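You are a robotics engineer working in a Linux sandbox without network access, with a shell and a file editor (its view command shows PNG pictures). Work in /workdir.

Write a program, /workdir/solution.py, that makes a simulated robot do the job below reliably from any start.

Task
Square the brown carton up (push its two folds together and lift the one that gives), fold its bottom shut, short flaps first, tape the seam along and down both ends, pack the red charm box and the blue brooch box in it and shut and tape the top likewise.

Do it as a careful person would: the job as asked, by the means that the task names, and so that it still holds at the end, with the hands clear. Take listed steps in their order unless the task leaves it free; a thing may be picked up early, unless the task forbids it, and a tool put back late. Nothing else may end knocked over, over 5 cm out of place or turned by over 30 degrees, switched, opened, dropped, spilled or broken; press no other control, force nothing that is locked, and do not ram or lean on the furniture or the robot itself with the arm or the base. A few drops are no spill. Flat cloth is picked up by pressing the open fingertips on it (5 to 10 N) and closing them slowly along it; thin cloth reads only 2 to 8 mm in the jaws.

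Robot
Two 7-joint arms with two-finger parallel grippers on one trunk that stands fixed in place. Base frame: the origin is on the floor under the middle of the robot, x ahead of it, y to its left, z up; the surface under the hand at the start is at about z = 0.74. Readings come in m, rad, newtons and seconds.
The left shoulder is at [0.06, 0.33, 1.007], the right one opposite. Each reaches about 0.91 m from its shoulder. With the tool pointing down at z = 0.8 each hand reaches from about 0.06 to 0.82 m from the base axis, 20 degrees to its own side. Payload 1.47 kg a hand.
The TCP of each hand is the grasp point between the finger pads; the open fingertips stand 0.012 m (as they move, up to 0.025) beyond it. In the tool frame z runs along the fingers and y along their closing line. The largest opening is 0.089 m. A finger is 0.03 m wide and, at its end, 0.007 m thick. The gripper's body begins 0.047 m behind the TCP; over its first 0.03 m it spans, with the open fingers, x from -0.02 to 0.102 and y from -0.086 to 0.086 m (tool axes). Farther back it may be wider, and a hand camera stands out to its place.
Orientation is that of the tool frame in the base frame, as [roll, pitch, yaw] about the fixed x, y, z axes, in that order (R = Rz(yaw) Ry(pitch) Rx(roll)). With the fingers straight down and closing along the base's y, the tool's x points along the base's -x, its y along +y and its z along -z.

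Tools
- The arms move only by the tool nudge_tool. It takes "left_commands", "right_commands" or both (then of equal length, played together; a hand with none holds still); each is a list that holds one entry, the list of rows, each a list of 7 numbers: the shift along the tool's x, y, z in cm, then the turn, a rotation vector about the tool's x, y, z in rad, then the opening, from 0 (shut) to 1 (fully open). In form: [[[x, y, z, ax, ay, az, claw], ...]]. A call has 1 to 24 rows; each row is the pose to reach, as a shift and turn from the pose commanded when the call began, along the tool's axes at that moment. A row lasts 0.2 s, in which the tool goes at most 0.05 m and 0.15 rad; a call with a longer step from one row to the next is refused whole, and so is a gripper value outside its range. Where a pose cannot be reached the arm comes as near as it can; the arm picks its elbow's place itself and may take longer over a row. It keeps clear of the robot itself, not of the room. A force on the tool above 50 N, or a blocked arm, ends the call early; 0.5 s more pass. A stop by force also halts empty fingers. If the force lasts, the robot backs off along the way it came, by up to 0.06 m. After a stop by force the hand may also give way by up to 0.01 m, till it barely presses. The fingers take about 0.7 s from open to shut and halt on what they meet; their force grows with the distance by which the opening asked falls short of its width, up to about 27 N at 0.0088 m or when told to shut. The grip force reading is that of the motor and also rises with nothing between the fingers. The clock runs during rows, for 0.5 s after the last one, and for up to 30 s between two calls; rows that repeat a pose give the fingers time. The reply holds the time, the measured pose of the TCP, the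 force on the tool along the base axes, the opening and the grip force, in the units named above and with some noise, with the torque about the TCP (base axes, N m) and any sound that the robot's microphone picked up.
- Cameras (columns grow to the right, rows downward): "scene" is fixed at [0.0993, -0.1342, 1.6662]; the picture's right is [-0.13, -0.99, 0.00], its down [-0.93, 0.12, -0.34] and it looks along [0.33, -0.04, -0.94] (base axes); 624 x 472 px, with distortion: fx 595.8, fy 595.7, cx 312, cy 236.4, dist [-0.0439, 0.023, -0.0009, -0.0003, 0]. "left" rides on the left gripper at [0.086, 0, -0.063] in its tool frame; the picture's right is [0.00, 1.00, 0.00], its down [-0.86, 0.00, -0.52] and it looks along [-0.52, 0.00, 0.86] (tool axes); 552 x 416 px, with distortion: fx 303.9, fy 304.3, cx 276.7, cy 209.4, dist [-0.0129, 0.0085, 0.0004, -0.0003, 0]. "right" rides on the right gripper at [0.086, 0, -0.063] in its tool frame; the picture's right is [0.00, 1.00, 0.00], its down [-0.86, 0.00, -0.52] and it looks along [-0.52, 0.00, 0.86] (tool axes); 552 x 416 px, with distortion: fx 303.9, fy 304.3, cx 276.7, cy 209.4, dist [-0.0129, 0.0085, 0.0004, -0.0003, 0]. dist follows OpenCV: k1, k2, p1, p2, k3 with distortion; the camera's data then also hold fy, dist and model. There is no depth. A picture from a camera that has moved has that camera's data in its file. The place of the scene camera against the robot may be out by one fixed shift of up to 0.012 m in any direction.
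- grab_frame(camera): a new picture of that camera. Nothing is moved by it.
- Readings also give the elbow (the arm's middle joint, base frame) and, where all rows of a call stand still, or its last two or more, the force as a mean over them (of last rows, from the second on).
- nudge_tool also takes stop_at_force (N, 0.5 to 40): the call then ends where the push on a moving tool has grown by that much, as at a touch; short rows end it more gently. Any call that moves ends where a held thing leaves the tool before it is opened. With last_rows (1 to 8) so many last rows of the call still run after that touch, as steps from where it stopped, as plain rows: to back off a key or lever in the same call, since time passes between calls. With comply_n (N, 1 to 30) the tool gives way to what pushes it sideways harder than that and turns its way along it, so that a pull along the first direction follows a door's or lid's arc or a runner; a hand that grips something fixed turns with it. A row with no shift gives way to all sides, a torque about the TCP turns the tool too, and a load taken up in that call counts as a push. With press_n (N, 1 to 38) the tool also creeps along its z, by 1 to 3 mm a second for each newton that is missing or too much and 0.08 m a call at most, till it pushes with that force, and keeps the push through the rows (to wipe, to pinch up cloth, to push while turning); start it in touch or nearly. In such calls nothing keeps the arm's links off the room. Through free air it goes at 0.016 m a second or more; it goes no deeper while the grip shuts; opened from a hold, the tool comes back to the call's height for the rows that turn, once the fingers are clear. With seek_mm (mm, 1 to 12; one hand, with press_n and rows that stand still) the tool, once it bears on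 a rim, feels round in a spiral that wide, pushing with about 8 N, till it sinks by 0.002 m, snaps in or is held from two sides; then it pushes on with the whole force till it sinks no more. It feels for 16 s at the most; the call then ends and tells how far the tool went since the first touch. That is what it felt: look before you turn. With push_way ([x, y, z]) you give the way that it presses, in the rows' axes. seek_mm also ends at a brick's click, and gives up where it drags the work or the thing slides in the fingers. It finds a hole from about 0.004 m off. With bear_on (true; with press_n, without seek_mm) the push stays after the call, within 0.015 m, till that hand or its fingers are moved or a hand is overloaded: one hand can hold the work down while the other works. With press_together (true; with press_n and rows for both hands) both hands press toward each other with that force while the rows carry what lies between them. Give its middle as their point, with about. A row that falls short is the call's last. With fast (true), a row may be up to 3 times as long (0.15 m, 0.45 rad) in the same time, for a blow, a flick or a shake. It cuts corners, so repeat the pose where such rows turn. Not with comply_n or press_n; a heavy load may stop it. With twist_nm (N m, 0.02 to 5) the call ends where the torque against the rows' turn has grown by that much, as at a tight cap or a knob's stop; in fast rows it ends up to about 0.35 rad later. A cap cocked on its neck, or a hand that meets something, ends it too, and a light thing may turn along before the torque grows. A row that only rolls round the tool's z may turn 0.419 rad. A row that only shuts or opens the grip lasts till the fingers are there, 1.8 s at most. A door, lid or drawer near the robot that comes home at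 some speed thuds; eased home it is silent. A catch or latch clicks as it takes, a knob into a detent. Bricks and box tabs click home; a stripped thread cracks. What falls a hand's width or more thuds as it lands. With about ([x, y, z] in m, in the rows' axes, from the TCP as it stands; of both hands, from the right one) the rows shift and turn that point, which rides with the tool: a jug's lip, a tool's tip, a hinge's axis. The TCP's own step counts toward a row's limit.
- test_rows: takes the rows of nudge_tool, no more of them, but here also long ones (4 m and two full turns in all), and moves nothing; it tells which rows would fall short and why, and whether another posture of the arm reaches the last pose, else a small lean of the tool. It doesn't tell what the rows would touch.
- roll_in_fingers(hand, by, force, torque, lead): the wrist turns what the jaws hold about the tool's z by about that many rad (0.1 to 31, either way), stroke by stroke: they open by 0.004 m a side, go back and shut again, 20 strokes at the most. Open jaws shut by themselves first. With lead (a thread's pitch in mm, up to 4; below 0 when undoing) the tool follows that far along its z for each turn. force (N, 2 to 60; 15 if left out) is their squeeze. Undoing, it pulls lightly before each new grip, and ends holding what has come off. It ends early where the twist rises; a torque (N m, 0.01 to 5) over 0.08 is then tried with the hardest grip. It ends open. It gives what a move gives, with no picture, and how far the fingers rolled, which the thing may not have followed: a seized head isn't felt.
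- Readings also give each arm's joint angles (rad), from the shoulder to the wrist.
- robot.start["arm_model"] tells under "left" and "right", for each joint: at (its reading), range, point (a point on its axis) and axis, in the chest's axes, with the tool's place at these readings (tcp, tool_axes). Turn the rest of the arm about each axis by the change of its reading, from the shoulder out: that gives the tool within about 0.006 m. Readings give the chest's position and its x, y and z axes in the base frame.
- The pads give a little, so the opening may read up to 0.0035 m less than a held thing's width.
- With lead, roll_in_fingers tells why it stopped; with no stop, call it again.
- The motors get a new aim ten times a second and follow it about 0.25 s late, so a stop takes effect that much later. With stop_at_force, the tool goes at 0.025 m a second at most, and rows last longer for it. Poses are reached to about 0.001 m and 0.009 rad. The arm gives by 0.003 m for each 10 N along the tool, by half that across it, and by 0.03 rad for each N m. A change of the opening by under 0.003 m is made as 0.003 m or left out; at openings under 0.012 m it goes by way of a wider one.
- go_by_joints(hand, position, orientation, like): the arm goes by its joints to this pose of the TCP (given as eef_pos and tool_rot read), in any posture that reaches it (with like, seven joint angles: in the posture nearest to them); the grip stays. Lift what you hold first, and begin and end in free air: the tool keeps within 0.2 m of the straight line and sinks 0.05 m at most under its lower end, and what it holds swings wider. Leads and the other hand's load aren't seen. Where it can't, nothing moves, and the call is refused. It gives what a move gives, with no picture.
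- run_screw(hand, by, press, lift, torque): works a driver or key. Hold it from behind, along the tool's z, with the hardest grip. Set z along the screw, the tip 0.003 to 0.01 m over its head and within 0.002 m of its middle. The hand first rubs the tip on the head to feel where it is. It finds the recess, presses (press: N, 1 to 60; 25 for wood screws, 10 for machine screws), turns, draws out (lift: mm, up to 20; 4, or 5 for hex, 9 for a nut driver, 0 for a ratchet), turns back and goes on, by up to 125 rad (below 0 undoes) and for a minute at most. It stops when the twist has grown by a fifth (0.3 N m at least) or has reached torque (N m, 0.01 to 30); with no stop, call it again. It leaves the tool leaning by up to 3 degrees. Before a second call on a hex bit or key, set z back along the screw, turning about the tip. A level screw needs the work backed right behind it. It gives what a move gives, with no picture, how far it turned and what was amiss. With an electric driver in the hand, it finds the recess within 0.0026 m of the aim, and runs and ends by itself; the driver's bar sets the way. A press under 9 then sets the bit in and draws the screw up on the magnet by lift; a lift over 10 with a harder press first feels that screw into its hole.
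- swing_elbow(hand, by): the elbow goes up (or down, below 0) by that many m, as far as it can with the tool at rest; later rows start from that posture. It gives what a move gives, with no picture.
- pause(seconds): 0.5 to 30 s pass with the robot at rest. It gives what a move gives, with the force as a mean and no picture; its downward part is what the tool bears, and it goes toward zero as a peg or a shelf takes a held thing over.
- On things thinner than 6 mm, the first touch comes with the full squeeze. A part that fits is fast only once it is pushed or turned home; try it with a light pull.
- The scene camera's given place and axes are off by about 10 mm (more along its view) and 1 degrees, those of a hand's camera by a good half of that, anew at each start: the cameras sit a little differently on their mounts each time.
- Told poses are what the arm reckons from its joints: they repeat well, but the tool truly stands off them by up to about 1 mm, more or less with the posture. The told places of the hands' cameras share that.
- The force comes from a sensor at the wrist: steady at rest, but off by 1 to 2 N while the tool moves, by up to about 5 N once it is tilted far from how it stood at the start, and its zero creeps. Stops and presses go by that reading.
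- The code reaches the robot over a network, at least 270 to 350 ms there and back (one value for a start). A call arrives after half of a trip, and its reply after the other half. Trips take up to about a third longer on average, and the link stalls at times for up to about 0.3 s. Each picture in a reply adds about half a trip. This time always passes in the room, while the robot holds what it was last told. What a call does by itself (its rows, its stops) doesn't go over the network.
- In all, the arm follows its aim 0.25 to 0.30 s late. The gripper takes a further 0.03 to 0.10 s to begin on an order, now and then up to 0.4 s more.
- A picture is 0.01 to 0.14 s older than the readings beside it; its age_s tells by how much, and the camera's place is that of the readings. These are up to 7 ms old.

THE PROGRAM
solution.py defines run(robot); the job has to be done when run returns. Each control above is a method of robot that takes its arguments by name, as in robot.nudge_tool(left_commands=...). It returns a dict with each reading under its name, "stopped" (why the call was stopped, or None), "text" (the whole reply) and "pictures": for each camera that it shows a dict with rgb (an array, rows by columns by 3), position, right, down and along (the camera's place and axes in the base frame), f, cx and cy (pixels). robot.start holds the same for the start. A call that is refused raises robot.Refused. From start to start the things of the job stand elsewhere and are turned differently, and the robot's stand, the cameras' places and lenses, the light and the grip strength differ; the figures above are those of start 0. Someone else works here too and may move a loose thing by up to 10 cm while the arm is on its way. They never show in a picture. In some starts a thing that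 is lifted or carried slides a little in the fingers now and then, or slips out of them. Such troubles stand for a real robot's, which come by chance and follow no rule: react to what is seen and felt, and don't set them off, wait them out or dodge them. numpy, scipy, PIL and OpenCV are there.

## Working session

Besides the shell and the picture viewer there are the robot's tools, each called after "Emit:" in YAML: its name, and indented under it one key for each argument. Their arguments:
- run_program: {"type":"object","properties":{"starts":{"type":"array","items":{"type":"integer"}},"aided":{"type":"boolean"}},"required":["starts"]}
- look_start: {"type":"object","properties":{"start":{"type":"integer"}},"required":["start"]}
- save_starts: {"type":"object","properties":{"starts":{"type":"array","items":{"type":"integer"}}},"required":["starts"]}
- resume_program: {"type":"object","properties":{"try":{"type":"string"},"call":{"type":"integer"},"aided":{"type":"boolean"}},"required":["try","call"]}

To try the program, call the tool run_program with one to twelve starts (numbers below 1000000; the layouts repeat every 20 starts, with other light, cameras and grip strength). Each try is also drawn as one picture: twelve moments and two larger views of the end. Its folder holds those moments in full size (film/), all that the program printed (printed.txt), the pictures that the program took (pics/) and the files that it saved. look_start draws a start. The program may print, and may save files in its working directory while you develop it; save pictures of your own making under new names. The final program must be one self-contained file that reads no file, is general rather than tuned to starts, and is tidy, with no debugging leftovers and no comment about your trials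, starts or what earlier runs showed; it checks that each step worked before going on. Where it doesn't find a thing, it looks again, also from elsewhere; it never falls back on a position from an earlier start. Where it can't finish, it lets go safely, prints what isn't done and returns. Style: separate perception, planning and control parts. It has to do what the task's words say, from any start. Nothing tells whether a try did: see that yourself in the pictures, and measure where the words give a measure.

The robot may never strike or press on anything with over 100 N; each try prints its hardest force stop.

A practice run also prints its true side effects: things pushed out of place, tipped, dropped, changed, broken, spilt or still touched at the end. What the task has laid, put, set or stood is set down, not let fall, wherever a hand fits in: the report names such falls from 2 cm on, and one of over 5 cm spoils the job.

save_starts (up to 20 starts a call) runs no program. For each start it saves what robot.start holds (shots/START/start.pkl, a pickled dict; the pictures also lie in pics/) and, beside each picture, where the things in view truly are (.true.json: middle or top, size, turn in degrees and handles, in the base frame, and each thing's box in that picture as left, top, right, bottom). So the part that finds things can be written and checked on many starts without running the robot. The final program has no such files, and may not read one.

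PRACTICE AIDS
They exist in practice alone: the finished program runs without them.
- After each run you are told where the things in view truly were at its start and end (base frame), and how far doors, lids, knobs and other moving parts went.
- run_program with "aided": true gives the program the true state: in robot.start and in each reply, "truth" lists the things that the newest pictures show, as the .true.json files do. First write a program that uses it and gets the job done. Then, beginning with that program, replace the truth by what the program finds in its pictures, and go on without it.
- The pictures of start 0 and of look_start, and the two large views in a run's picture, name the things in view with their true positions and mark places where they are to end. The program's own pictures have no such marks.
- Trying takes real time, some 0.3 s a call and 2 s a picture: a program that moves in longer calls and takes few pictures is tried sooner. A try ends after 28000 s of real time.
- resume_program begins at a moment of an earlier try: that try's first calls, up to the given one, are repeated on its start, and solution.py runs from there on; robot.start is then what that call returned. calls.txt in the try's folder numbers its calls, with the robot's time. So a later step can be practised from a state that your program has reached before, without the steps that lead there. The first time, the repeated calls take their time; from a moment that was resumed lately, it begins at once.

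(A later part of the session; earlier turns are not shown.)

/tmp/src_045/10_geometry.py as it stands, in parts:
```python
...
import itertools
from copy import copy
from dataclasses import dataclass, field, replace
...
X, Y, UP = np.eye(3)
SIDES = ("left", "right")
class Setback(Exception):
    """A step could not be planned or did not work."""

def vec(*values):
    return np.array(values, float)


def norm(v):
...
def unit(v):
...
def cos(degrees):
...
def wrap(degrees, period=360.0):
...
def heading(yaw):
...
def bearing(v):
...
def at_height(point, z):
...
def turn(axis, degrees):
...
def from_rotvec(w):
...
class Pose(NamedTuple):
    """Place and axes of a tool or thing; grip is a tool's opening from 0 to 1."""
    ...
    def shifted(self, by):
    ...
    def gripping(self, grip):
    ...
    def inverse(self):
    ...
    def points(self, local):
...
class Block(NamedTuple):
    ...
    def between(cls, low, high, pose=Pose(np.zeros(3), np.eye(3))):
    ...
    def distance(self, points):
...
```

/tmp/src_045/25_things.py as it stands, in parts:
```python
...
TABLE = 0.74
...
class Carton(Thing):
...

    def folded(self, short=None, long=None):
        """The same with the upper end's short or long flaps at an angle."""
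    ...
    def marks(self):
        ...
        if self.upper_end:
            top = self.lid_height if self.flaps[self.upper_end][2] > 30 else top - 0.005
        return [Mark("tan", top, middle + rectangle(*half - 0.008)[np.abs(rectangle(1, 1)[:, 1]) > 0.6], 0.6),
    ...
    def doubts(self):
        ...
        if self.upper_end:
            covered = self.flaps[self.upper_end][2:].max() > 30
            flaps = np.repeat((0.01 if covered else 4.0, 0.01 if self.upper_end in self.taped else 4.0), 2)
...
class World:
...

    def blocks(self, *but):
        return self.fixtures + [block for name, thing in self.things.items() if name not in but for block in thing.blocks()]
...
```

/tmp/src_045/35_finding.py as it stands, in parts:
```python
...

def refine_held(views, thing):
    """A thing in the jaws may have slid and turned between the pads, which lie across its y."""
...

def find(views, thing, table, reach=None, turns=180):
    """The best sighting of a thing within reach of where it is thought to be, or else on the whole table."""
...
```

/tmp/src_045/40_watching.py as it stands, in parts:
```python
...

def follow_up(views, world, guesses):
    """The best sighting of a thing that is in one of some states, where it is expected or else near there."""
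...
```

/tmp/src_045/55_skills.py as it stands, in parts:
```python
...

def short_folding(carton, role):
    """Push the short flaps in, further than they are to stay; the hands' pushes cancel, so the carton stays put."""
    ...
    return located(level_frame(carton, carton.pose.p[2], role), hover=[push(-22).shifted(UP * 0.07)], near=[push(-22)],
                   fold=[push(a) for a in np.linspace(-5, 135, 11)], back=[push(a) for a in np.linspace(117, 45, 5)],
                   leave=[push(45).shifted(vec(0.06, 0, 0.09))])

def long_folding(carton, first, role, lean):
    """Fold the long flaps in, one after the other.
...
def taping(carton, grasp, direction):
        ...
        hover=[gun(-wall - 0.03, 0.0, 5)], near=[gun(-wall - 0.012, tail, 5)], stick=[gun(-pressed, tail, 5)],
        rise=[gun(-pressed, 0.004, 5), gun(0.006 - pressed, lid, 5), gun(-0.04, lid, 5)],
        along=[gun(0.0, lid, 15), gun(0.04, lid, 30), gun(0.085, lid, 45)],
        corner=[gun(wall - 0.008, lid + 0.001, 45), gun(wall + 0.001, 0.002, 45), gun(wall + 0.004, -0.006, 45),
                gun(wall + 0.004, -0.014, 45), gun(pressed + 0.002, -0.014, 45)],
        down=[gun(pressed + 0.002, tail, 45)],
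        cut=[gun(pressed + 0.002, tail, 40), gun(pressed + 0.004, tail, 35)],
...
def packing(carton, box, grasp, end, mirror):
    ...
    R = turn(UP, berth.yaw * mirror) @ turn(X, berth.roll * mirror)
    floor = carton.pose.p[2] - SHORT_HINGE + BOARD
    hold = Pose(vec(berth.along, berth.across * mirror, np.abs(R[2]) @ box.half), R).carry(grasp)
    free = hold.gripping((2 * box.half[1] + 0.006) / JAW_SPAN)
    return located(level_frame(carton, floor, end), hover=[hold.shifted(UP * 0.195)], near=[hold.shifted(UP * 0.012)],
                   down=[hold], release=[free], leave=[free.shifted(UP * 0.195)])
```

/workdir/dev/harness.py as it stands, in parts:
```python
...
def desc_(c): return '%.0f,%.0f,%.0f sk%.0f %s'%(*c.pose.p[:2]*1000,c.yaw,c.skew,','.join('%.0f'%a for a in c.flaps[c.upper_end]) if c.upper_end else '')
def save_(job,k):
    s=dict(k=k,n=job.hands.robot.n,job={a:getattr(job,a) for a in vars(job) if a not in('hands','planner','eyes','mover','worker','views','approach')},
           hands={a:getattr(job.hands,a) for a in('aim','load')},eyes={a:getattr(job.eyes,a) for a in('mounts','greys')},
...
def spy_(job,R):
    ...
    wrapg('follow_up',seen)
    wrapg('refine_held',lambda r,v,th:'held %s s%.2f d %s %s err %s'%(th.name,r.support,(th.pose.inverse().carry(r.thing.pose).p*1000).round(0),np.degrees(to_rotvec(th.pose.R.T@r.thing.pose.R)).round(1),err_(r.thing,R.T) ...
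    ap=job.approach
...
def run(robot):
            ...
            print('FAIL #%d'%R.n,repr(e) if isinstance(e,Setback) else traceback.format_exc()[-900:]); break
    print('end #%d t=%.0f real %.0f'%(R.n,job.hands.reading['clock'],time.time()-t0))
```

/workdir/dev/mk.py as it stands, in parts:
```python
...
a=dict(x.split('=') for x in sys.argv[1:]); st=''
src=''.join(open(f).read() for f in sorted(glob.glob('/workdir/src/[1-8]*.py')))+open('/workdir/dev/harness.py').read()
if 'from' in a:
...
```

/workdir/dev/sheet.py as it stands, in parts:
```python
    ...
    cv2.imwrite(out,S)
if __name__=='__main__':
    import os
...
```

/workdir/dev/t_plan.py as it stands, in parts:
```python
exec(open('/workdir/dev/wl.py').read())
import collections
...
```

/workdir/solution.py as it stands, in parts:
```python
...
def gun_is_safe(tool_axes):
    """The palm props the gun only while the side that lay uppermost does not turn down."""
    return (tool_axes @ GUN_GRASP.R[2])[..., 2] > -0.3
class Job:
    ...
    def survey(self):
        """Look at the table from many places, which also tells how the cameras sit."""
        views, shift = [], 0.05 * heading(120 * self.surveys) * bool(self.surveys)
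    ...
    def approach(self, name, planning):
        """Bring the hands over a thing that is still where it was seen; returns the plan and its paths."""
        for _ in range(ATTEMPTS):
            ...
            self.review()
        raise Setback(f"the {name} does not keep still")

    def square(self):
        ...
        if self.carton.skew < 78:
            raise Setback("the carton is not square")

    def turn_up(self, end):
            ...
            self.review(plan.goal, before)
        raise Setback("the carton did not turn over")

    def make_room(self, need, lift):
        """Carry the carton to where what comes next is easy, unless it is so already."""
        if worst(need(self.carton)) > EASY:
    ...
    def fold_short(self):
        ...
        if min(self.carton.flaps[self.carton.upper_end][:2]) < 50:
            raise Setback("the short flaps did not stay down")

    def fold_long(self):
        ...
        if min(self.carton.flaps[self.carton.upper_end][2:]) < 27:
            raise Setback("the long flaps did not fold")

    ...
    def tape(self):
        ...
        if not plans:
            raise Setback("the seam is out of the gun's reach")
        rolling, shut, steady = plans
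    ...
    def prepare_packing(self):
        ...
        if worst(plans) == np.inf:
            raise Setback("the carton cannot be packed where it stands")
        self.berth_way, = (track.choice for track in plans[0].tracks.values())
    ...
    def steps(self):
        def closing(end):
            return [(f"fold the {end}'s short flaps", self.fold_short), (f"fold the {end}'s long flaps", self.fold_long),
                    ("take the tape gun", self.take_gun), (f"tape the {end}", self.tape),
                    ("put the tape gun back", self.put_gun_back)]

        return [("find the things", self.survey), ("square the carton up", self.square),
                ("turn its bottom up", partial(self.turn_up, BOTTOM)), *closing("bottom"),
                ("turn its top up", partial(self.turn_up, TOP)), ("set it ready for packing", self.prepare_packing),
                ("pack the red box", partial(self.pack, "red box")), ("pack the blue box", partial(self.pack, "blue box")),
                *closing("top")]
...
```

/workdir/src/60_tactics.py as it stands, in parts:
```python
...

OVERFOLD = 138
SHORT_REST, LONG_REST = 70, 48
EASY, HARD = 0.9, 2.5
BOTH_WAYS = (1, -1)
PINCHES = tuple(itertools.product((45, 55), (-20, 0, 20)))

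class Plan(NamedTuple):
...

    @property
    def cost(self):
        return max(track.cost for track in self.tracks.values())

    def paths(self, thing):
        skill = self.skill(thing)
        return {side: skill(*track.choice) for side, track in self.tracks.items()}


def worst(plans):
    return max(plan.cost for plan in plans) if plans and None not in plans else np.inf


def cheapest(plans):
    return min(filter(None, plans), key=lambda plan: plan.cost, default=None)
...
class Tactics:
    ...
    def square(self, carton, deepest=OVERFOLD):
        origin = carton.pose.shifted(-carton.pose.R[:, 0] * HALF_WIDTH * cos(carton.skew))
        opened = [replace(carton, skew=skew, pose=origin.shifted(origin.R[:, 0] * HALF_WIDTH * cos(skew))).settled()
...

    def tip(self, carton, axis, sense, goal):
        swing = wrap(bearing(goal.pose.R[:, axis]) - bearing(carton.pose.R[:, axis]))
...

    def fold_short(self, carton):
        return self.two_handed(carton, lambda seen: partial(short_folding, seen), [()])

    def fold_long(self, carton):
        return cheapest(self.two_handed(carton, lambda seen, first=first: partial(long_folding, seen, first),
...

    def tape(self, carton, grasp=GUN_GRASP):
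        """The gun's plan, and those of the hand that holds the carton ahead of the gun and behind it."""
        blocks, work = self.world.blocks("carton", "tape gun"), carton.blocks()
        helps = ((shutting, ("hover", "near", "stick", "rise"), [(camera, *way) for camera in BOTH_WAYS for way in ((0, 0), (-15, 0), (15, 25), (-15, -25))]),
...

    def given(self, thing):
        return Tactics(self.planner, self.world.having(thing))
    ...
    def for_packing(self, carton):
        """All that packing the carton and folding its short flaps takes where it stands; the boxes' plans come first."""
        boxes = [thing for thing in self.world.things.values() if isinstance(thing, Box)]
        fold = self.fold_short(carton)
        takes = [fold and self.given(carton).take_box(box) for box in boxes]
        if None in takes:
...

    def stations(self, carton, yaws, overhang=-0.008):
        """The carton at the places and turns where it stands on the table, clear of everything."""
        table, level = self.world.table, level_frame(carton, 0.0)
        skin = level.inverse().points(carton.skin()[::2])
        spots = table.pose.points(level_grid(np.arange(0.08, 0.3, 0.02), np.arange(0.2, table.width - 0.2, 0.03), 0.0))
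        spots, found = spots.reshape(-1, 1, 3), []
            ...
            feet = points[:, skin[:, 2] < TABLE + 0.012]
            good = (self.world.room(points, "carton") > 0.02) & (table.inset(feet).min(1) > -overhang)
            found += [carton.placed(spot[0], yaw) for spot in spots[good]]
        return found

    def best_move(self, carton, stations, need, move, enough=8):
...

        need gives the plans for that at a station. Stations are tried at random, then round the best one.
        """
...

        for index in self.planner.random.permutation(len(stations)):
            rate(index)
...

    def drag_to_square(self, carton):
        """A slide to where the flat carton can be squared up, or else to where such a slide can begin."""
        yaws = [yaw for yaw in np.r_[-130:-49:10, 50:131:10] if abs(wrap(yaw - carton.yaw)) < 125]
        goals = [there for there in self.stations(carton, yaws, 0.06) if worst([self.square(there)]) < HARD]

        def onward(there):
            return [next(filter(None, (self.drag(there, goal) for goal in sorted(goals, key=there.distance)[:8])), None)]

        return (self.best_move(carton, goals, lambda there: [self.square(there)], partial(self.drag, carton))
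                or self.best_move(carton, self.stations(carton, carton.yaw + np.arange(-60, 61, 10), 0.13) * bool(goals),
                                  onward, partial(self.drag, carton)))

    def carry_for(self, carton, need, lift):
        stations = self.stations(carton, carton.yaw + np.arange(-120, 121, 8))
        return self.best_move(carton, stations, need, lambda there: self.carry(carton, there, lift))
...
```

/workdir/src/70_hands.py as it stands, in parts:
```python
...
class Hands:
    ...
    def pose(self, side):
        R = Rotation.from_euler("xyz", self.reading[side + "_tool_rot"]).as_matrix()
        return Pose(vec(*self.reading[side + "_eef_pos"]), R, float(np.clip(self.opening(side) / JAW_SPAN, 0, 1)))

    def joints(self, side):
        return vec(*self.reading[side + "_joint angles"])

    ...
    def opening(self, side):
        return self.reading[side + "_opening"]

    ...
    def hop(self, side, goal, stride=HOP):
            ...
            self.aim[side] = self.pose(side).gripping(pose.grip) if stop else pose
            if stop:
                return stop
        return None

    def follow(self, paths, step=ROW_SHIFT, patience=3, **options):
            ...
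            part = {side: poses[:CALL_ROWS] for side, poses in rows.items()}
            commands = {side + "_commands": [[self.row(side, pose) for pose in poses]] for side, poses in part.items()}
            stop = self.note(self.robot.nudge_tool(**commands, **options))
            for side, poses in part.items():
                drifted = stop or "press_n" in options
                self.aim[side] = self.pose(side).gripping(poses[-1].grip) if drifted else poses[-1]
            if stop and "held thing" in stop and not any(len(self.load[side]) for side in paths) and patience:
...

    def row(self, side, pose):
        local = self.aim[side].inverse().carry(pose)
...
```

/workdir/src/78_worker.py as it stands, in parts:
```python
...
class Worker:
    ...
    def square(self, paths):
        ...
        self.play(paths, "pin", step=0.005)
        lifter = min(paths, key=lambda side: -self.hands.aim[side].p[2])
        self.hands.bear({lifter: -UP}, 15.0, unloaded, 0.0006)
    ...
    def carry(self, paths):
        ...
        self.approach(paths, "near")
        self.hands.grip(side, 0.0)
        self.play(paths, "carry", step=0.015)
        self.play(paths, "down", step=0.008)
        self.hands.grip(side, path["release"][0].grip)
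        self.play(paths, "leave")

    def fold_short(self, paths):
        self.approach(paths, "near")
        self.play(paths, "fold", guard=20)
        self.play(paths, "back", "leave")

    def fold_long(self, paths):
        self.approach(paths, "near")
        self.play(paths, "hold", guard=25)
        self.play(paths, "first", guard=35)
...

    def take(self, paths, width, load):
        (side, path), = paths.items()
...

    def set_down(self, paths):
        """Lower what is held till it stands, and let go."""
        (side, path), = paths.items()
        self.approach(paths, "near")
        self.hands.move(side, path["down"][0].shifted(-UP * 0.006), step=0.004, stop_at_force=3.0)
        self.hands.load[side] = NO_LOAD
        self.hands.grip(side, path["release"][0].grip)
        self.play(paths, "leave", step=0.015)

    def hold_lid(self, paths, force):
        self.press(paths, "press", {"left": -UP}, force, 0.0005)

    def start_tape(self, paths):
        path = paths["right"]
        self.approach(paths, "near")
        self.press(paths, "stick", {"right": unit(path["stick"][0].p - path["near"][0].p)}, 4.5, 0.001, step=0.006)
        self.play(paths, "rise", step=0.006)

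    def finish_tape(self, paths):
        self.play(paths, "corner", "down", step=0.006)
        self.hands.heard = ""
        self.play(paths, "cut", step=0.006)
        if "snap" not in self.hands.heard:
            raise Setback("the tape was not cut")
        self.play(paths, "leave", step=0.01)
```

View /workdir/view/a.png

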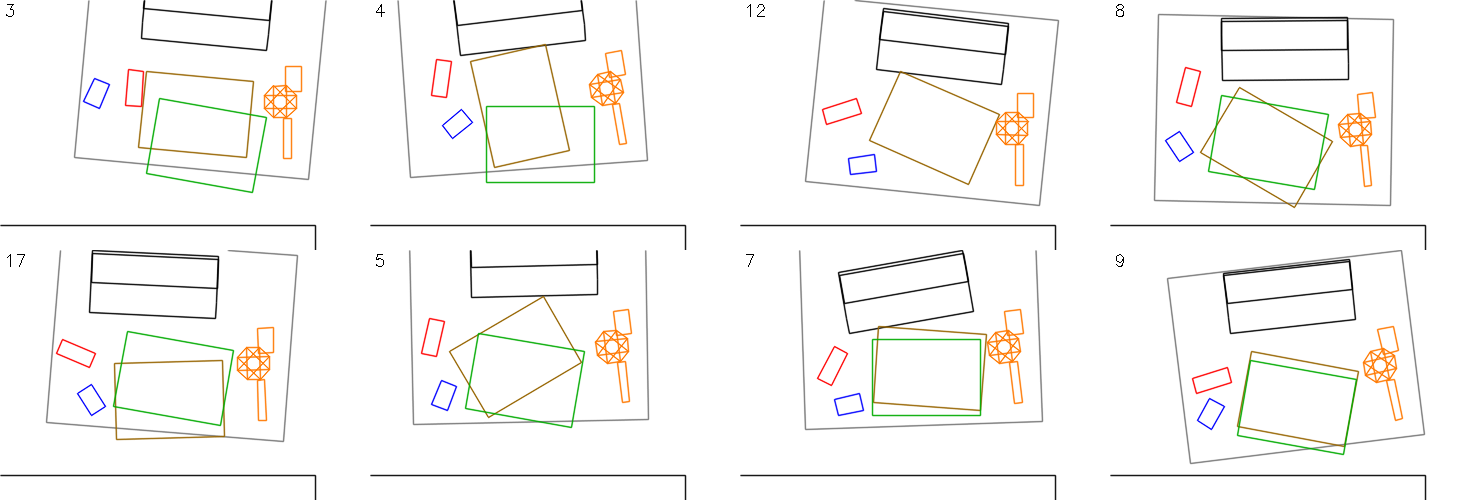

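```bash
cd /workdir && export OMP_NUM_THREADS=1 OPENBLAS_NUM_THREADS=1 && python3 - <<'E'
exec(open('dev/ed.py').read())
sub('src/10_geometry.py','''def vec(*values)''','''class Cramped(Setback):
    """There is no room for the hands to do a step."""


def vec(*values)''')
# ---- things
f='src/25_things.py'
sub(f,'''    def blocks(self, *but):''','''    @property
    def middle(self):
        """The middle of the free part of the table."""
        return self.table.pose.points(vec(0.2, self.table.width / 2, TABLE))

    @property
    def boxes(self):
        return [thing for thing in self.things.values() if isinstance(thing, Box)]

    def blocks(self, *but):''')
sub(f,'''    @property
    def lid_height(self):''','''    @property
    def short_flaps(self):
        return self.flaps[self.upper_end][:2]

    @property
    def long_flaps(self):
        return self.flaps[self.upper_end][2:]

    @property
    def floor_height(self):
        return self.pose.p[2] - SHORT_HINGE

    @property
    def lid_height(self):''')
sub(f,'self.flaps[self.upper_end][2:].max() > 30','self.long_flaps.max() > 30')
sub(f,'self.flaps[self.upper_end][2] > 30','self.long_flaps.min() > 30')
# ---- perception
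f='src/35_finding.py'
between(f,'def refine_held','def find(views','''def refine_held(views, thing, pinch):
    """A thing in the jaws may have slid and turned about the point of the pinch; the pads lie across its y."""
    def slid(x):
        R = from_rotvec(x[3:])
        return replace(thing, pose=thing.pose.carry(Pose(pinch - R @ pinch + x[:3], R)))

    doubts = vec(0.01, 0.0007, 0.004, 0.008, 0.1, 0.008)
    fits = [fit_outline(views, lambda x: slid(x).solids(), doubts, (40, 24, 12, 8, 5, 5)[first:]) for first in (3, 1, 0)]
    change, support = next(fit for fit in fits if fit[1] > max(support for _, support in fits) - 0.05)
    return Sighting(slid(change), support)


''')
open('/workdir/'+f,'a').write('''def tape_gaps(views, carton):
    """How many stretches of the seam and the ends the pictures show without tape, which is more colourful than card."""
    end, wall = carton.upper_end * UP, HALF_LENGTH + BOARD
    stretches = [(X * along + end * (LONG_HINGE + BOARD), end) for along in np.linspace(-0.08, 0.08, 5)]
    stretches += [(way * wall + end * (LONG_HINGE - 0.022), way) for way in (X, -X)]
    across, gaps = vec(-0.055, -0.047, -0.009, -0.003, 0.003, 0.009, 0.047, 0.055), 0
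    for middle, normal in stretches:
        patch = middle + across[:, None, None] * Y + np.linspace(-0.01, 0.01, 5)[:, None] * np.cross(Y, normal)
        patch, contrasts = carton.pose.points(patch), []
        for view in views:
            pixels = view.project(patch)
            facing = unit(view.pose.p - patch[3, 2]) @ carton.pose.R @ normal
            if facing > 0.42 and view.sample(view.clear, pixels).min() > 0.99:
                tints = norm(view.sample(view.tint, pixels) - view.grey).mean(1)
                contrasts.append(tints[2:6].min() - tints[[0, 1, 6, 7]].mean())
        gaps += max(contrasts, default=1.0) < 0.1
    return gaps


def shows_inside(views, carton, box):
    """Whether a good part of a box's colour shows on the carton's floor."""
    z = carton.floor_height + 2 * box.half[2]
    spots = level_grid(np.arange(-HALF_LENGTH, HALF_LENGTH, CELL), np.arange(-HALF_WIDTH, HALF_WIDTH, CELL), z)
    spots = at_height(carton.pose.p, 0) + spots @ turn(UP, carton.yaw).T
    areas = [colour_at([view], box.colour, spots)[0].sum() * CELL ** 2 for view in views]
    return max(areas) > 0.6 * box.half[0] * box.half[1]


''')
f='src/40_watching.py'
between(f,'def follow_up',None,'''def follow_up(views, world, guesses, anywhere=False):
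    """The best sighting of a thing that is in one of some states: where it is expected, near there, or anywhere."""
    views = unhidden(views, world, guesses[0])
    best = best_of(refine(views, guess) for guess in guesses)
    if best.support < ENOUGH_SUPPORT[best.thing.name] + 0.15:
        best = best_of([best] + [find(views, guess, world.table, 0.13, 60) for guess in guesses])
    if anywhere and not believed(best):
        best = best_of([best] + [find(views, guess, world.table) for guess in guesses])
    return best


''')
# ---- skills
f='src/55_skills.py'
sub(f,'def short_folding(carton, role):','def short_folding(carton, deepest, role):')
sub(f,'''fold=[push(a) for a in np.linspace(-5, 135, 11)], back=[push(a) for a in np.linspace(117, 45, 5)],''',
 '''fold=[push(a) for a in np.linspace(-5, deepest, 11)], back=[push(a) for a in np.linspace(117, 45, 5)],''')
sub(f,'''        rise=[gun(-pressed, 0.004, 5), gun(0.006 - pressed, lid, 5), gun(-0.04, lid, 5)],
''','''        climb=[gun(-pressed, 0.004, 5)], onto=[gun(0.006 - pressed, lid, 5), gun(-0.1, lid, 5)], start=[gun(-0.04, lid, 5)],
''')
sub(f,'''gun(wall + 0.004, -0.014, 45), gun(pressed + 0.002, -0.014, 45)],
''','''gun(wall + 0.004, -0.014, 45)],
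        meet=[gun(pressed + 0.002, -0.014, 45)],
''')
sub(f,'''    floor = carton.pose.p[2] - SHORT_HINGE + BOARD
''','')
sub(f,'level_frame(carton, floor, end)','level_frame(carton, carton.floor_height, end)')
sub(f,'near=[hold.shifted(UP * 0.012)]','near=[hold.shifted(UP * 0.016)]')
# ---- tactics
f='src/60_tactics.py'
sub(f,'OVERFOLD = 138\n','OVERFOLD, SHORT_FOLD = 138, 135\n')
between(f,'    def fold_short(self','    def tape(self','''    def fold_short(self, carton, deepest=SHORT_FOLD):
        return self.two_handed(carton, lambda seen: partial(short_folding, seen, deepest), [()])

    def fold_long(self, carton):
        lead = np.diff(carton.long_flaps)[0] * carton.upper_end
        return cheapest(self.two_handed(carton, lambda seen, first=first: partial(long_folding, seen, first), [()])
                        for first in BOTH_WAYS if first * lead > -20)

''')
sub('src/55_skills.py','def long_folding(carton, first, role, lean):','def long_folding(carton, first, role, lean=37):')
sub(f,'''        boxes = [thing for thing in self.world.things.values() if isinstance(thing, Box)]
        fold = self.fold_short(carton)
''','''        boxes, fold = self.world.boxes, self.fold_short(carton)
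''')
sub(f,'''    def given(self''','''    def out_of_the_way(self, box, side):
        """The box at a place further from the middle of the table, where a hand can put it and take it again."""
        def remoteness(there):
            return there.blocks()[0].distance(self.world.middle)

        def free(there):
            corners = there.blocks()[0].corners()
            rim = (corners[:, None] + corners).reshape(-1, 3) / 2
            return table.inset(corners).min() > 0.015 and self.world.room(rim, box.name) > 0.035

        table = self.world.table
        spots = table.pose.points(level_grid(np.arange(0.06, 0.45, 0.03), np.arange(0.05, table.width, 0.02), 0.0))
        places = [box.placed(spot, bearing(table.pose.R[:, 0]) + by) for spot in spots.reshape(-1, 3) for by in (0, 180)]
        places = sorted((there for there in places if remoteness(there) > remoteness(box) + 0.03), key=remoteness)
        return next((there for there in filter(free, reversed(places))
                     if worst([self.put_back(there, side, box_grasp(box), 1.0), self.take_box(there)]) < EASY), None)

    def given(self''')
sub(f,'def stations(self, carton, yaws, overhang=-0.008):','def stations(self, carton, yaws, overhang=-0.008, margin=0.02):')
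sub(f,'"""The carton at the places and turns where it stands on the table, clear of everything."""','"""The carton at some of the places and turns where it stands on the table, clear of everything."""')
sub(f,'np.arange(0.08, 0.3, 0.02), np.arange(0.2, table.width - 0.2, 0.03)','np.arange(0.08, 0.3, 0.015), np.arange(0.2, table.width - 0.2, 0.015)')
sub(f,'"carton") > 0.02) &','"carton") > margin) &')
sub(f,'''            found += [carton.placed(spot[0], yaw) for spot in spots[good]]
        return found''','''            found += [(spot[0], yaw) for spot in spots[good]]
        return [carton.placed(*found[index]) for index in self.planner.random.permutation(len(found))[:STATIONS]]''')
sub(f,'EASY, HARD = 0.9, 2.5\n','EASY, HARD = 0.9, 2.5\nSTATIONS = 600\n')
sub(f,'for index in self.planner.random.permutation(len(stations)):','for index in range(len(stations)):')
sub(f,'Stations are tried at random, then round the best one.','Stations are tried in turn, then round the best one.')
between(f,'    def drag_to_square','    def carry_for','''    def drag_to_square(self, carton):
        """A slide to where the flat carton can be squared up, or else to where such a slide can begin."""
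        def onward(there):
            return [next(filter(None, (self.drag(there, goal) for goal in sorted(goals, key=there.distance)[:8])), None)]

        yaws = [yaw for yaw in np.r_[-130:-49:5, 50:131:5] if abs(wrap(yaw - carton.yaw)) < 125]
        goals, slide = self.stations(carton, yaws, 0.06, 0.012), partial(self.drag, carton)
        plan = self.best_move(carton, goals, lambda there: [self.square(there)], slide, 16)
        goals = [] if plan else list(filter(self.square, goals))
        if goals:
            return self.best_move(carton, self.stations(carton, carton.yaw + np.arange(-60, 61, 10), 0.13), onward, slide)
        return plan

''')
# ---- hands
f='src/70_hands.py'
sub(f,'''            if stop:
                return stop
            rows = {side: poses[CALL_ROWS:]''','''            if stop or any(map(self.fell_short, paths)):
                return stop or "an arm fell short of its aim"
            rows = {side: poses[CALL_ROWS:]''')
sub(f,'''    def row(self''','''    def fell_short(self, side):
        return norm(self.pose(side).p - self.aim[side].p) > 0.01 + 0.0012 * norm(self.force(side))

    def holds(self, side):
        """Whether something keeps the jaws from shutting as far as they were told to."""
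        return self.opening(side) > self.aim[side].grip * JAW_SPAN + 0.0018

    def row(self''')
sub(f,'''                drifted = stop or "press_n" in options
                self.aim[side] = self.pose(side).gripping(poses[-1].grip) if drifted else poses[-1]''','''                self.aim[side] = self.pose(side).gripping(poses[-1].grip) if stop else poses[-1]''')
# ---- worker
f='src/78_worker.py'
between(f,'    def fold_short','    def fold_long','''    def fold_short(self, paths):
        """Flaps that come to rest on what is packed are folded far enough."""
        self.approach(paths, "near")
        self.play({side: {"fold": path["fold"][:-2]} for side, path in paths.items()}, "fold", guard=20)
        self.hands.follow({side: path["fold"][-2:] for side, path in paths.items()}, stop_at_force=7)
        self.play(paths, "back", "leave")

''')
sub(f,'''        self.hands.grip(side, 0.0)
''','''        self.hands.grip(side, 0.0)
        if not self.hands.holds(side):
            raise Setback("the hand missed the flap")
''')
between(f,'    def set_down',None,'''    def set_down(self, paths):
        """Lower what is held till it stands, and let go; if it meets something early, take it up again."""
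        (side, path), = paths.items()
        self.play(paths, "hover")
        if not self.hands.move(side, *path["near"], step=0.01, stop_at_force=4.0):
            self.hands.move(side, path["down"][0].shifted(-UP * 0.01), step=0.002, stop_at_force=3.0)
        if not self.hands.holds(side):
            raise Setback("the hand lost what it held")
        if self.hands.aim[side].p[2] > path["down"][0].p[2] + 0.022:
            raise Setback("something is in the way of what is set down")
        self.hands.load[side] = NO_LOAD
        self.hands.grip(side, path["release"][0].grip)
        self.play(paths, "leave", step=0.015)

    def hold_lid(self, paths):
        self.press(paths, "press", {"left": -UP}, 12.0, 0.0005)

    def roll_against(self, paths, stage, way, force, give, later):
        self.press(paths, stage, {"right": way}, force, give, later, step=0.006)

    def start_tape(self, paths):
        path = paths["right"]
        self.play(paths, "hover")
        self.approach(paths, "near")
        self.hands.heard = ""
        self.roll_against(paths, "stick", unit(path["stick"][0].p - path["near"][0].p), 4.5, 0.001, ["climb"])
        self.play(paths, "climb", step=0.006)
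        self.roll_against(paths, "onto", -UP, 7.5, 0.0005, list(path)[list(path).index("start"):])
        self.play(paths, "start", step=0.006)
        if "rip" not in self.hands.heard:
            raise Setback("the tape did not stick")

    def finish_tape(self, paths):
        path = paths["right"]
        inward = unit(path["meet"][0].p - path["corner"][-1].p)
        self.play(paths, "corner", step=0.006)
        self.roll_against(paths, "meet", inward, 4.5, 0.0007, ["down", "cut"])
        self.hands.heard = ""
        for extra in (0.0, 0.002, 0.004):
            self.hands.move("right", *(pose.shifted(inward * extra) for pose in path["down"] + path["cut"]), step=0.006)
            if "snap" in self.hands.heard:
                return self.play(paths, "leave", step=0.01)
        raise Setback("the tape was not cut")

    def withdraw(self, carton):
        """Let go of the carton, and raise the hands from wherever they are till they are clear of it."""
        block, = carton.blocks()
        height, paths = block.corners()[:, 2].max() + 0.06, {}
        for side in SIDES:
            loaded = len(self.hands.load[side])
            if self.hands.holds(side) and not loaded:
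                self.hands.shift(side, -UP * 0.025, step=0.002, stop_at_force=3.0)
                self.hands.grip(side, 0.5)
            aim = self.hands.aim[side]
            lowest = aim.points(self.hands.spheres(side)[:, :3])[:, 2].min()
            if lowest < height:
                outside = block.distance(aim.p) > -0.005 and not loaded
                back = aim.shifted(UP * 0.005 + unit(at_height(aim.p - block.centre, 0)) * 0.02 * outside)
                paths[side] = [back, back.shifted(UP * (height - lowest))]
        for side in [*paths] * 2:
            self.hands.move(side, paths[side].pop(0), step=0.01, stop_at_force=15.0)


''')
sub(f,'lifter = min(paths, key=lambda side: -self.hands.aim[side].p[2])','lifter = max(paths, key=lambda side: self.hands.aim[side].p[2])')
E
cat > src/80_job.py <<'E'
# ======================================================================================
# The job
# ======================================================================================

ATTEMPTS = 5
SQUARE_ENOUGH, SHORT_FOLDED, LONG_FOLDED, SHUT = 78, 55, 27, 80


def gun_is_safe(tool_axes):
    """The palm props the gun only while the side that lay uppermost does not turn down."""
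    return (tool_axes @ GUN_GRASP.R[2])[..., 2] > -0.3


class Held(NamedTuple):
    """A thing as it lay, the tool's pose on it, and that pose as the hand's camera first saw it."""
    thing: Thing
    grasp: Pose
    first_seen: Pose = None


class Bench:
    """Keeps track of where things are, and brings the hands to them."""

    def __init__(self, robot):
        self.hands = Hands(robot)
        self.planner = Planner(self.hands.arms)
        self.eyes, self.mover, self.worker = Eyes(self.hands), Mover(self.hands, self.planner), Worker(self.hands)
        self.world, self.rounds = None, 0
        self.views, self.rivals, self.held, self.lost = [], [], {}, {}

    @property
    def carton(self):
        return self.world.things["carton"]

    @property
    def tactics(self):
        return Tactics(self.planner, self.world)

    def adopt(self, world):
        self.world, self.mover.blocks, self.mover.middle = world, world.blocks, world.middle

    def expect(self, carton, *rivals):
        """Note the state that the carton should be in, and others that it may be in instead."""
        self.world.things["carton"], self.rivals = carton, list(rivals)

    def in_hand(self, side):
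        thing, grasp, _ = self.held[side]
        return replace(thing, pose=self.hands.pose(side).carry(grasp.inverse()))

    def look(self, *cameras):
        hiding = [block for side in self.held for block in self.in_hand(side).blocks()]
        return [view.without(hiding) for view in self.eyes.look(*cameras)]

    def tour(self):
        """Bring the free hands' cameras to one viewpoint after another, a little elsewhere each time round."""
        shift = 0.05 * heading(110 * self.rounds) * bool(self.rounds)
        self.rounds += 1
        self.mover.stand_by()
        for side in set(SIDES).difference(self.held) if self.held else SIDES:
            out = self.hands.arms[side].mirror
            y = out * 0.25 - 0.1
            for eye, target, rolls in (((0.33, y, 1.2), (0.62, -0.12, TABLE), (150, 180, 210)),
                                       ((0.38, y - out * 0.22, 1.22), (0.62, out * 0.1 - 0.1, TABLE), (90, -90)),
                                       ((0.36, y - out * 0.05, 1.19), (0.7, -0.12, 0.8), (0,)),
                                       ((0.42, y, 1.28), (0.48, y - out * 0.06, TABLE), (0,))):
                if self.mover.point_camera(side, eye + shift, vec(*target), rolls):
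                    yield side
            self.mover.stand_by(side)
        yield from ("scene", *SIDES)

    def survey(self):
        """Look at the table from many places, which also tells how the cameras sit."""
        self.views = [self.hands.picture(camera) for camera in self.tour()]
        self.eyes.calibrate(self.views)
        self.adopt(first_world(self.views))

    def update(self, sought=()):
        """Take over what the latest views show; returns the names of the things that they do."""
        seen = set()
        for name, thing in {**self.world.things, **self.lost}.items():
            guesses = [thing, *self.rivals] if name == "carton" else [thing]
            sighting = follow_up(self.views, self.world, guesses, name in sought or name in self.lost)
            if believed(sighting):
                self.world.things[name] = sighting.thing
                self.lost.pop(name, None)
                seen.add(name)
        return seen

    def review(self, *wanted):
        """Stand back and see where everything is; look from other places for the carton and what else is wanted."""
        self.mover.stand_by()
        self.views = self.look()
        missing = {"carton", *wanted} - self.update()
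        if missing:
            self.views = [view for camera in self.tour() for view in self.look(camera)]
            missing -= self.update(missing)
        if missing:
            raise Setback(f"the {missing.pop()} was not found")
        self.rivals = []

    def approach(self, name, planning):
        """Bring the hands over a thing that is still where it was seen; returns the plan and its paths."""
        if name in self.lost:
            self.review(name)
        plan, confirmed = None, False
        for _ in range(ATTEMPTS):
            thing = self.world.things[name]
            plan = plan if confirmed else planning(thing)
            if not plan:
                raise Cramped(f"the hands have no room at the {name}")
            self.mover.begin(plan, thing)
            views = unhidden(self.look("scene", *plan.tracks), self.world, thing)
            sighting = refine(views, thing)
            clear = believed(sighting) or confirmed and sighting.support > 0.6 * ENOUGH_SUPPORT[name]
            if clear and sighting.thing.distance(thing) < (0.02 if confirmed else 0.01):
                thing = self.world.things[name] = refine(views + unhidden(self.views, self.world, thing), thing).thing
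                paths = plan.paths(thing)
                self.worker.play(paths, "hover")
                return plan, paths
            self.review(name)
            confirmed = self.world.things[name].distance(thing) < 0.005
        raise Setback(f"the {name} does not keep still")

    def work_on_carton(self, planning, action, outcomes=None):
        """Do something to the carton and see what has become of it; outcomes gives its likely states."""
        plan, paths = self.approach("carton", planning)
        self.expect(*(outcomes(self.carton) if outcomes else [plan.goal]), self.carton)
        action(paths)
        self.review()

    def seen_grasp(self, side):
        sighting = refine_held(self.eyes.look(side), self.in_hand(side), self.held[side].grasp.p)
        return sighting.thing.pose.inverse().carry(self.hands.pose(side)) if sighting.support > 0.3 else None

    def pick_up(self, name, planning, grasp, width, load):
        paths = self.approach(name, planning)[1]
        side, = paths
        self.worker.grasp(paths, width)
        self.hands.load[side], self.held[side] = load, Held(self.world.things.pop(name), grasp)
        self.held[side] = self.held[side]._replace(first_seen=self.seen_grasp(side))
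        self.worker.play(paths, "lift", step=0.012)

    def present_grasp(self, side):
        """The tool's pose on the thing that it holds, which may have slid in the fingers."""
        _, grasp, first_seen = self.held[side]
        if not self.hands.holds(side):
            raise Setback("the hand lost what it held")
        seen = first_seen and self.seen_grasp(side)
        return seen.carry(first_seen.inverse()).carry(grasp) if seen else grasp

    def put_down(self, side, there, open_grip):
        plan = self.tactics.put_back(there, side, self.held[side].grasp, open_grip)
        if not plan:
            raise Setback(f"the place for the {there.name} is out of reach")
        self.mover.begin(plan, there)
        self.worker.set_down({side: putting_back(there, self.present_grasp(side), open_grip)})
        self.let_go(side)
        self.world.things[there.name] = there
        self.review(there.name)

    def let_go(self, side):
        self.hands.load[side], self.mover.allowed[side] = NO_LOAD, None
        return self.held.pop(side).thing

    def recover(self):
        """After a setback, get clear and see how things stand."""
        for side in [side for side in self.held if not self.hands.holds(side)]:
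            thing = self.let_go(side)
            self.lost[thing.name] = thing
        if self.world:
            self.worker.withdraw(self.carton)
            self.review()


class Job(Bench):
    """Each step looks, plans, acts and checks; after a Setback it can be run again."""

    def __init__(self, robot):
        super().__init__(robot)
        self.gun_home, self.berth_way, self.packed, self.deeper = None, None, {}, 0

    def square(self):
        for limit in (EASY, HARD, HARD):
            if self.carton.skew < 10 and worst([self.tactics.square(self.carton)]) > limit:
                self.work_on_carton(self.tactics.drag_to_square, self.worker.drag)
        for deepest in OVERFOLD + vec(0, 6, 12):
            if self.carton.skew < SQUARE_ENOUGH:
                self.work_on_carton(partial(self.tactics.square, deepest=deepest), self.worker.square,
                                    lambda carton: [carton.opened(skew) for skew in (86, 70, 50, 30)])
        if self.carton.skew < SQUARE_ENOUGH:
            raise Setback("the carton is not square")

    def turn_up(self, end):
        def need(carton):
            return [self.tactics.fold_short(carton) if end == BOTTOM else self.tactics.carry(carton, carton, 0.02)]

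        for _ in range(6):
            if self.carton.upper_end == end:
                return
            self.work_on_carton(lambda carton: self.tactics.tip_toward(carton, end, need), self.worker.tip)
        raise Setback("the carton did not turn over")

    def make_room(self, need):
        """Carry the carton to where what comes next is easy, unless it is so already."""
        lift = 0.005 if self.packed else 0.02
        for limit in (EASY, HARD):
            if worst(need(self.carton)) > limit:
                self.work_on_carton(lambda carton: self.tactics.carry_for(carton, need, lift), self.worker.carry)

    def fold_short(self, end):
        self.turn_up(end)
        for deepest in SHORT_FOLD + vec(0, 10):
            if self.carton.short_flaps.min() < SHORT_FOLDED:
                if not self.tactics.fold_short(self.carton):
                    self.make_room(lambda carton: [self.tactics.fold_short(carton)])
                self.work_on_carton(partial(self.tactics.fold_short, deepest=deepest), self.worker.fold_short,
                                    lambda carton: [carton.folded(angle) for angle in (SHORT_REST, SHORT_REST / 2)])
        if self.carton.short_flaps.min() < SHORT_FOLDED:
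            raise Setback("the short flaps did not stay down")

    def fold_long(self):
        if self.carton.long_flaps.max() < LONG_FOLDED:
            self.make_room(self.tactics.for_taping)
        if self.carton.long_flaps.min() < LONG_FOLDED:
            self.work_on_carton(self.tactics.fold_long, self.worker.fold_long, lambda carton: [
                carton.folded(90, angles) for angles in (LONG_REST, (LONG_REST, 0), (0, LONG_REST))])
        if self.carton.long_flaps.min() < LONG_FOLDED:
            raise Setback("the long flaps did not fold")

    def take_gun(self):
        if not self.held:
            self.pick_up("tape gun", self.tactics.take_gun, GUN_GRASP, HANDLE_HIGH[1] - HANDLE_LOW[1], gun_load(GUN_GRASP))
        self.gun_home = self.gun_home or self.held["right"].thing
        self.mover.allowed["right"] = gun_is_safe

    def tape(self):
        self.take_gun()
        plans = self.tactics.tape(self.carton)
        if not plans:
            raise Setback("the seam is out of the gun's reach")
        rolling, shut, steady = plans
        self.mover.begin(rolling, self.carton)
        self.mover.begin(shut, self.carton)
        views = self.look("scene", "left")
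        sighting = refine(views, self.carton)
        if sighting.support < 0.4 or sighting.thing.distance(self.carton) > 0.015:
            raise Setback("the carton has moved")
        self.expect(refine(views + self.views, self.carton).thing)
        gun = {"right": taping(self.carton, self.present_grasp("right"), *rolling.tracks["right"].choice)}
        self.expect(self.carton.folded(90, 90), self.carton.folded(90, LONG_REST))
        with self.worker.holding(shut.paths(self.carton)):
            self.worker.start_tape(gun)
        self.mover.stand_by("left")
        self.worker.play(gun, "along", step=0.008)
        self.mover.begin(steady, self.carton)
        with self.worker.holding(steady.paths(self.carton)):
            self.worker.finish_tape(gun)
        self.review()
        if self.carton.long_flaps.min() < SHUT or tape_gaps(self.views, self.carton):
            raise Setback("the tape does not cover the seam")
        self.expect(self.carton.sealed())

    def put_gun_back(self):
        if not self.held:
            self.review("tape gun")
        if self.held or self.world.things["tape gun"].distance(self.gun_home) > 0.03:
            self.take_gun()
            self.put_down("right", self.gun_home, 0.55)
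        self.gun_home = None

    def take_box(self, box):
        if not self.held:
            self.pick_up(box.name, self.tactics.take_box, box_grasp(box), 2 * box.half[1], box_load(box, box_grasp(box)))
        return next(iter(self.held))

    def clear_table(self):
        """Put the box that is most in the way further off."""
        for box in sorted(self.world.boxes, key=lambda box: box.blocks()[0].distance(self.world.middle)):
            take = self.tactics.take_box(box)
            there = take and self.tactics.out_of_the_way(box, *take.tracks)
            if there:
                return self.put_down(self.take_box(box), there, 1.0)

    def prepare_packing(self):
        self.make_room(self.tactics.for_packing)
        plans = self.tactics.for_packing(self.carton)
        if worst(plans) == np.inf:
            raise Cramped("the carton cannot be packed where it stands")
        self.berth_way, = (track.choice for track in plans[0].tracks.values())

    def is_inside(self, box):
        """Look into the carton for a box, from right above it if it does not show at once."""
        if shows_inside(self.views, self.carton, box):
            return True
        for side in SIDES:
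            if self.mover.point_camera(side, at_height(self.carton.pose.p, TABLE + 0.4), self.carton.pose.p):
                return shows_inside(self.look(side), self.carton, box)
        return False

    def pack(self, colour):
        box = Box.lying(colour)
        if box.name not in self.lost or not self.is_inside(box):
            side = self.take_box(box)
            self.approach("carton", lambda carton: self.tactics.pack(carton, box, box_grasp(box), side, [self.berth_way]))
            self.worker.set_down({side: packing(self.carton, box, self.present_grasp(side), *self.berth_way)})
            lay = self.let_go(side)
            self.review()
            if not self.is_inside(box):
                self.lost[box.name] = lay
                raise Setback(f"the {box.name} is not in the carton")
        self.packed[box.name] = self.lost.pop(box.name, box)
        self.mover.stand_by()

    def steps(self):
        def closing(name, end):
            return [(f"fold the {name}'s short flaps", partial(self.fold_short, end)),
                    (f"fold the {name}'s long flaps", self.fold_long), ("take the tape gun", self.take_gun),
                    (f"tape the {name}", self.tape), ("put the tape gun back", self.put_gun_back)]

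        return [("find the things", self.survey), ("square the carton up", self.square),
                ("turn its bottom up", partial(self.turn_up, BOTTOM)), *closing("bottom", BOTTOM),
                ("turn its top up", partial(self.turn_up, TOP)), ("set it ready for packing", self.prepare_packing),
                ("pack the red box", partial(self.pack, "red")), ("pack the blue box", partial(self.pack, "blue")),
                *closing("top", TOP)]

    def attempt(self, name, step):
        """Try a step till it works; tells whether it did."""
        trouble = None
        for _ in range(ATTEMPTS):
            try:
                if trouble:
                    self.recover()
                if isinstance(trouble, Cramped) and not self.held:
                    self.clear_table()
                step()
                return True
            except (Setback, self.hands.robot.Refused) as setback:
                trouble = setback
                print(f"Could not {name} yet: {setback}")
        return False

    def give_up(self):
        """Put down what is held and get clear."""
        with suppress(Setback, self.hands.robot.Refused):
            self.recover()
        for side, held in list(self.held.items()):
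            with suppress(Setback, self.hands.robot.Refused):
                self.put_down(side, held.thing, 0.8)

    def do(self):
        steps = self.steps()
        while steps and self.attempt(*steps[0]):
            del steps[0]
        if steps:
            self.give_up()
            print("Not done:", "; ".join(name for name, _ in steps))


E
cat > src/90_run.py <<'E'
def run(robot):
    Job(robot).do()
E
python3 - <<'E'
exec(open('/workdir/dev/ed.py').read())
f='src/78_worker.py'
between(f,'    def take(self','    def set_down','''    def grasp(self, paths, width):
        (side, path), = paths.items()
        self.approach(paths, "around")
        self.hands.grip(side, path["lift"][0].grip)
        if not self.hands.holds(side) or abs(self.hands.opening(side) - width + 0.001) > 0.0045:
            self.hands.grip(side, path["around"][0].grip)
            self.play(paths, "hover")
            raise Setback("the grip did not take hold")

''')
between(f,'    def hold_lid','    def roll_against','''    @contextmanager
    def holding(self, paths):
        """Keep the left hand pressed on the lid meanwhile."""
        self.play(paths, "hover")
        self.press(paths, "press", {"left": -UP}, 12.0, 0.0005)
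        yield
        self.play(paths, "hover")

''')
sub('src/10_geometry.py','from copy import copy','from contextlib import contextmanager, suppress\nfrom copy import copy')
sub('src/25_things.py','''    def folded(self''','''    def opened(self, skew):
        """The same at another skew, with the wall that it lies on where it is."""
        by = self.pose.R[:, 0] * HALF_WIDTH * (cos(skew) - cos(self.skew))
        return replace(self, skew=skew, pose=self.pose.shifted(by)).settled()

    def folded(self''')
between('src/60_tactics.py','        origin = carton.pose.shifted(','    def tip(self','''        if self.world.room(carton.opened(deepest + 4).skin(), "carton") < 0.004:
            return None
        return self.two_handed(carton, lambda seen: partial(squaring, seen, deepest), [(1,), (-1,)])

''')
sub('src/80_job.py','self.gun_home, self.berth_way, self.packed, self.deeper = None, None, {}, 0','self.gun_home, self.berth_way, self.packed = None, None, {}')
sub('src/80_job.py','for side in set(SIDES).difference(self.held) if self.held else SIDES:','for side in [side for side in SIDES if side not in self.held]:')
f='dev/harness.py'
sub(f,"lambda r,v,th:'held","lambda r,v,th,pinch:'held")
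sub(f,"def save_(job,k):","def save_(job,k):\n    if not job.world: return")
sub(f,"    print('end #%d","    else: save_(job,17)\n    print('end #%d")
E
python3 dev/mk.py
```

```text
(no output)
```

```bash
cd /workdir && export OMP_NUM_THREADS=1 OPENBLAS_NUM_THREADS=1 && cat > dev/dry.py <<'E'
# kinematic dry run of the real Job: python3 dev/dry.py <starts>  (start>=100: layout s%20 jittered)
exec(open('/workdir/dev/wl.py').read())
import traceback
V=os.environ.get('V')
class Kin:
    class Refused(Exception): pass
    def __init__(s,k):
        s.start=start(k%20); s.h=Hands(Fake(s.start)); s.q={d:s.h.joints(d) for d in SIDES}; s.cmd={d:s.h.pose(d) for d in SIDES}; s.n=0; s.gap=(1,0)
    def rep(s):
        s.n+=1; r=dict(text='heard: rip snap',stopped=None)
        for d in SIDES:
            p=s.h.arms[d].pose(s.q[d]); r.update({d+'_eef_pos':p.p,d+'_tool_rot':Rotation.from_matrix(p.R).as_euler('xyz'),d+'_joint angles':s.q[d],d+'_opening':s.cmd[d].grip*JAW_SPAN})
        return r
    def pause(s,**k): return s.rep()
    def go_by_joints(s,hand,like,**k): s.q[hand]=vec(*like); s.cmd[hand]=s.h.arms[hand].pose(s.q[hand],s.cmd[hand].grip); return s.rep()
    def nudge_tool(s,**k):
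        for d in SIDES:
            c=s.cmd[d]
            for r in k.get(d+'_commands',[[]])[0]:
                p=c.carry(Pose(vec(*r[:3])/100,Rotation.from_rotvec(r[3:6]).as_matrix(),r[6])); s.q[d],_=s.h.arms[d].solve(p.p,p.R,s.q[d],3); s.cmd[d]=p
        return s.rep()
rng=np.random.default_rng(0)
def refine(views,thing): return Sighting(thing,1.0)
def tape_gaps(*a): return 0
def follow_up(views,world,guesses,anywhere=False):
    g=guesses[0]; return Sighting(g.moved(*rng.normal(size=3)*(0.003,0.003,1.0)) if len(guesses)>1 else g,1.0)
Hands.bear=lambda s,w,f,*a:f
Hands.holds=lambda s,d:bool(len(s.load[d])) or sys._getframe(1).f_code.co_name!='withdraw'
Eyes.look=lambda s,*c:[]
def grasp_(self,paths,width): self.play(paths,'around')
Worker.grasp=grasp_
def jitter(k):
    r=np.random.default_rng(k); W,_=world(k%20)
    if k<100: return W
    for n in list(W.things):
        for _ in range(200):
            t=W.things[n].moved(*r.normal(size=3)*{'carton':(0.02,0.03,25),'tape gun':(0.02,0.015,6)}.get(n,(0.04,0.04,60)))
            c=np.concatenate([b.corners() for b in t.blocks()]); c=np.concatenate([(c[:,None]*a+c*(1-a)).reshape(-1,3) for a in (0,.17,.33,.5)])
            if W.room(c,n)>0.006 and W.table.inset(c).min()>(-0.02 if n=='carton' else 0.015): W.things[n]=t; break
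    return W
class Dry(Job):
    def survey(s): list(s.tour()); s.adopt(jitter(s.k))
    def seen_grasp(s,d): return None
    def is_inside(s,b): return True
    def approach(s,name,planning):
        plan,paths=super().approach(name,planning); f=getattr(plan.skill(s.world.things[name]),'func').__name__
        s.log.append('%s%s'%(f[:4],'' if plan.cost<1 else ' %.1f'%plan.cost)); 
        if V: print(s.log[-1],plan.goal and (plan.goal.pose.p,plan.goal.yaw),'%.0f'%(time.time()-t0),flush=True)
        return plan,paths
    def tape(s): s.log.append('TAPE %.1f'%worst(s.tactics.tape(s.carton))); super().tape()
if __name__=='__main__':
  for k in map(int,sys.argv[1:]):
    R=Kin(k); j=Dry(R); j.k=k; j.log=[]; t0=time.time(); pr=print
    def print(*a,**kw): pr(*a,**kw) if V else j.log.append('<'+' '.join(map(str,a))[:110]+'>')
    try: j.do()
    except Exception: j.log.append(traceback.format_exc()[-700:])
    print=pr; print(k,'n%d %.0fs'%(R.n,time.time()-t0),*j.log,flush=True)
E
(timeout 560 python3 dev/dry.py 12 3 4 8 > /tmp/o1 &  timeout 560 python3 dev/dry.py 0 17 19 2 > /tmp/o2; wait); cat /tmp/o1 /tmp/o2
```

```text
12 n423 57s drag squa 1.1 tipp 1.1 shor carr long gun_ 1.6 TAPE 1.3 tipp tipp 1.0 carr box_ pack box_ pack shor carr long gun_ 1.6 TAPE 0.8
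3 n410 62s drag squa tipp shor carr long gun_ TAPE 1.4 tipp tipp carr box_ pack box_ pack shor carr long gun_ TAPE 1.1
4 n398 58s drag 1.3 squa tipp 1.2 shor carr long gun_ TAPE 0.9 tipp tipp carr box_ pack box_ pack shor carr long gun_ TAPE 1.5
8 n427 63s drag squa tipp 1.3 shor carr long gun_ 2.0 TAPE 1.5 tipp 1.2 tipp carr box_ pack box_ pack shor carr long gun_ 2.0 TAPE 0.6
0 n405 63s drag squa tipp 1.5 shor carr long gun_ 1.2 TAPE 0.8 tipp tipp carr box_ pack box_ pack shor carr long gun_ 1.2 TAPE 0.6
17 n406 55s drag squa tipp 1.0 shor carr long gun_ 1.5 TAPE 1.4 tipp tipp box_ pack box_ pack shor carr long 1.0 gun_ 1.5 TAPE 0.8
19 n414 63s drag squa 1.1 tipp shor carr long 1.3 gun_ TAPE 0.9 tipp tipp carr box_ pack box_ pack shor carr long gun_ TAPE 0.8
2 n414 63s drag squa tipp 1.9 shor carr long gun_ 1.6 TAPE 0.7 tipp 1.1 tipp 1.3 carr box_ pack box_ pack shor carr long gun_ 1.6 TAPE 0.6
```

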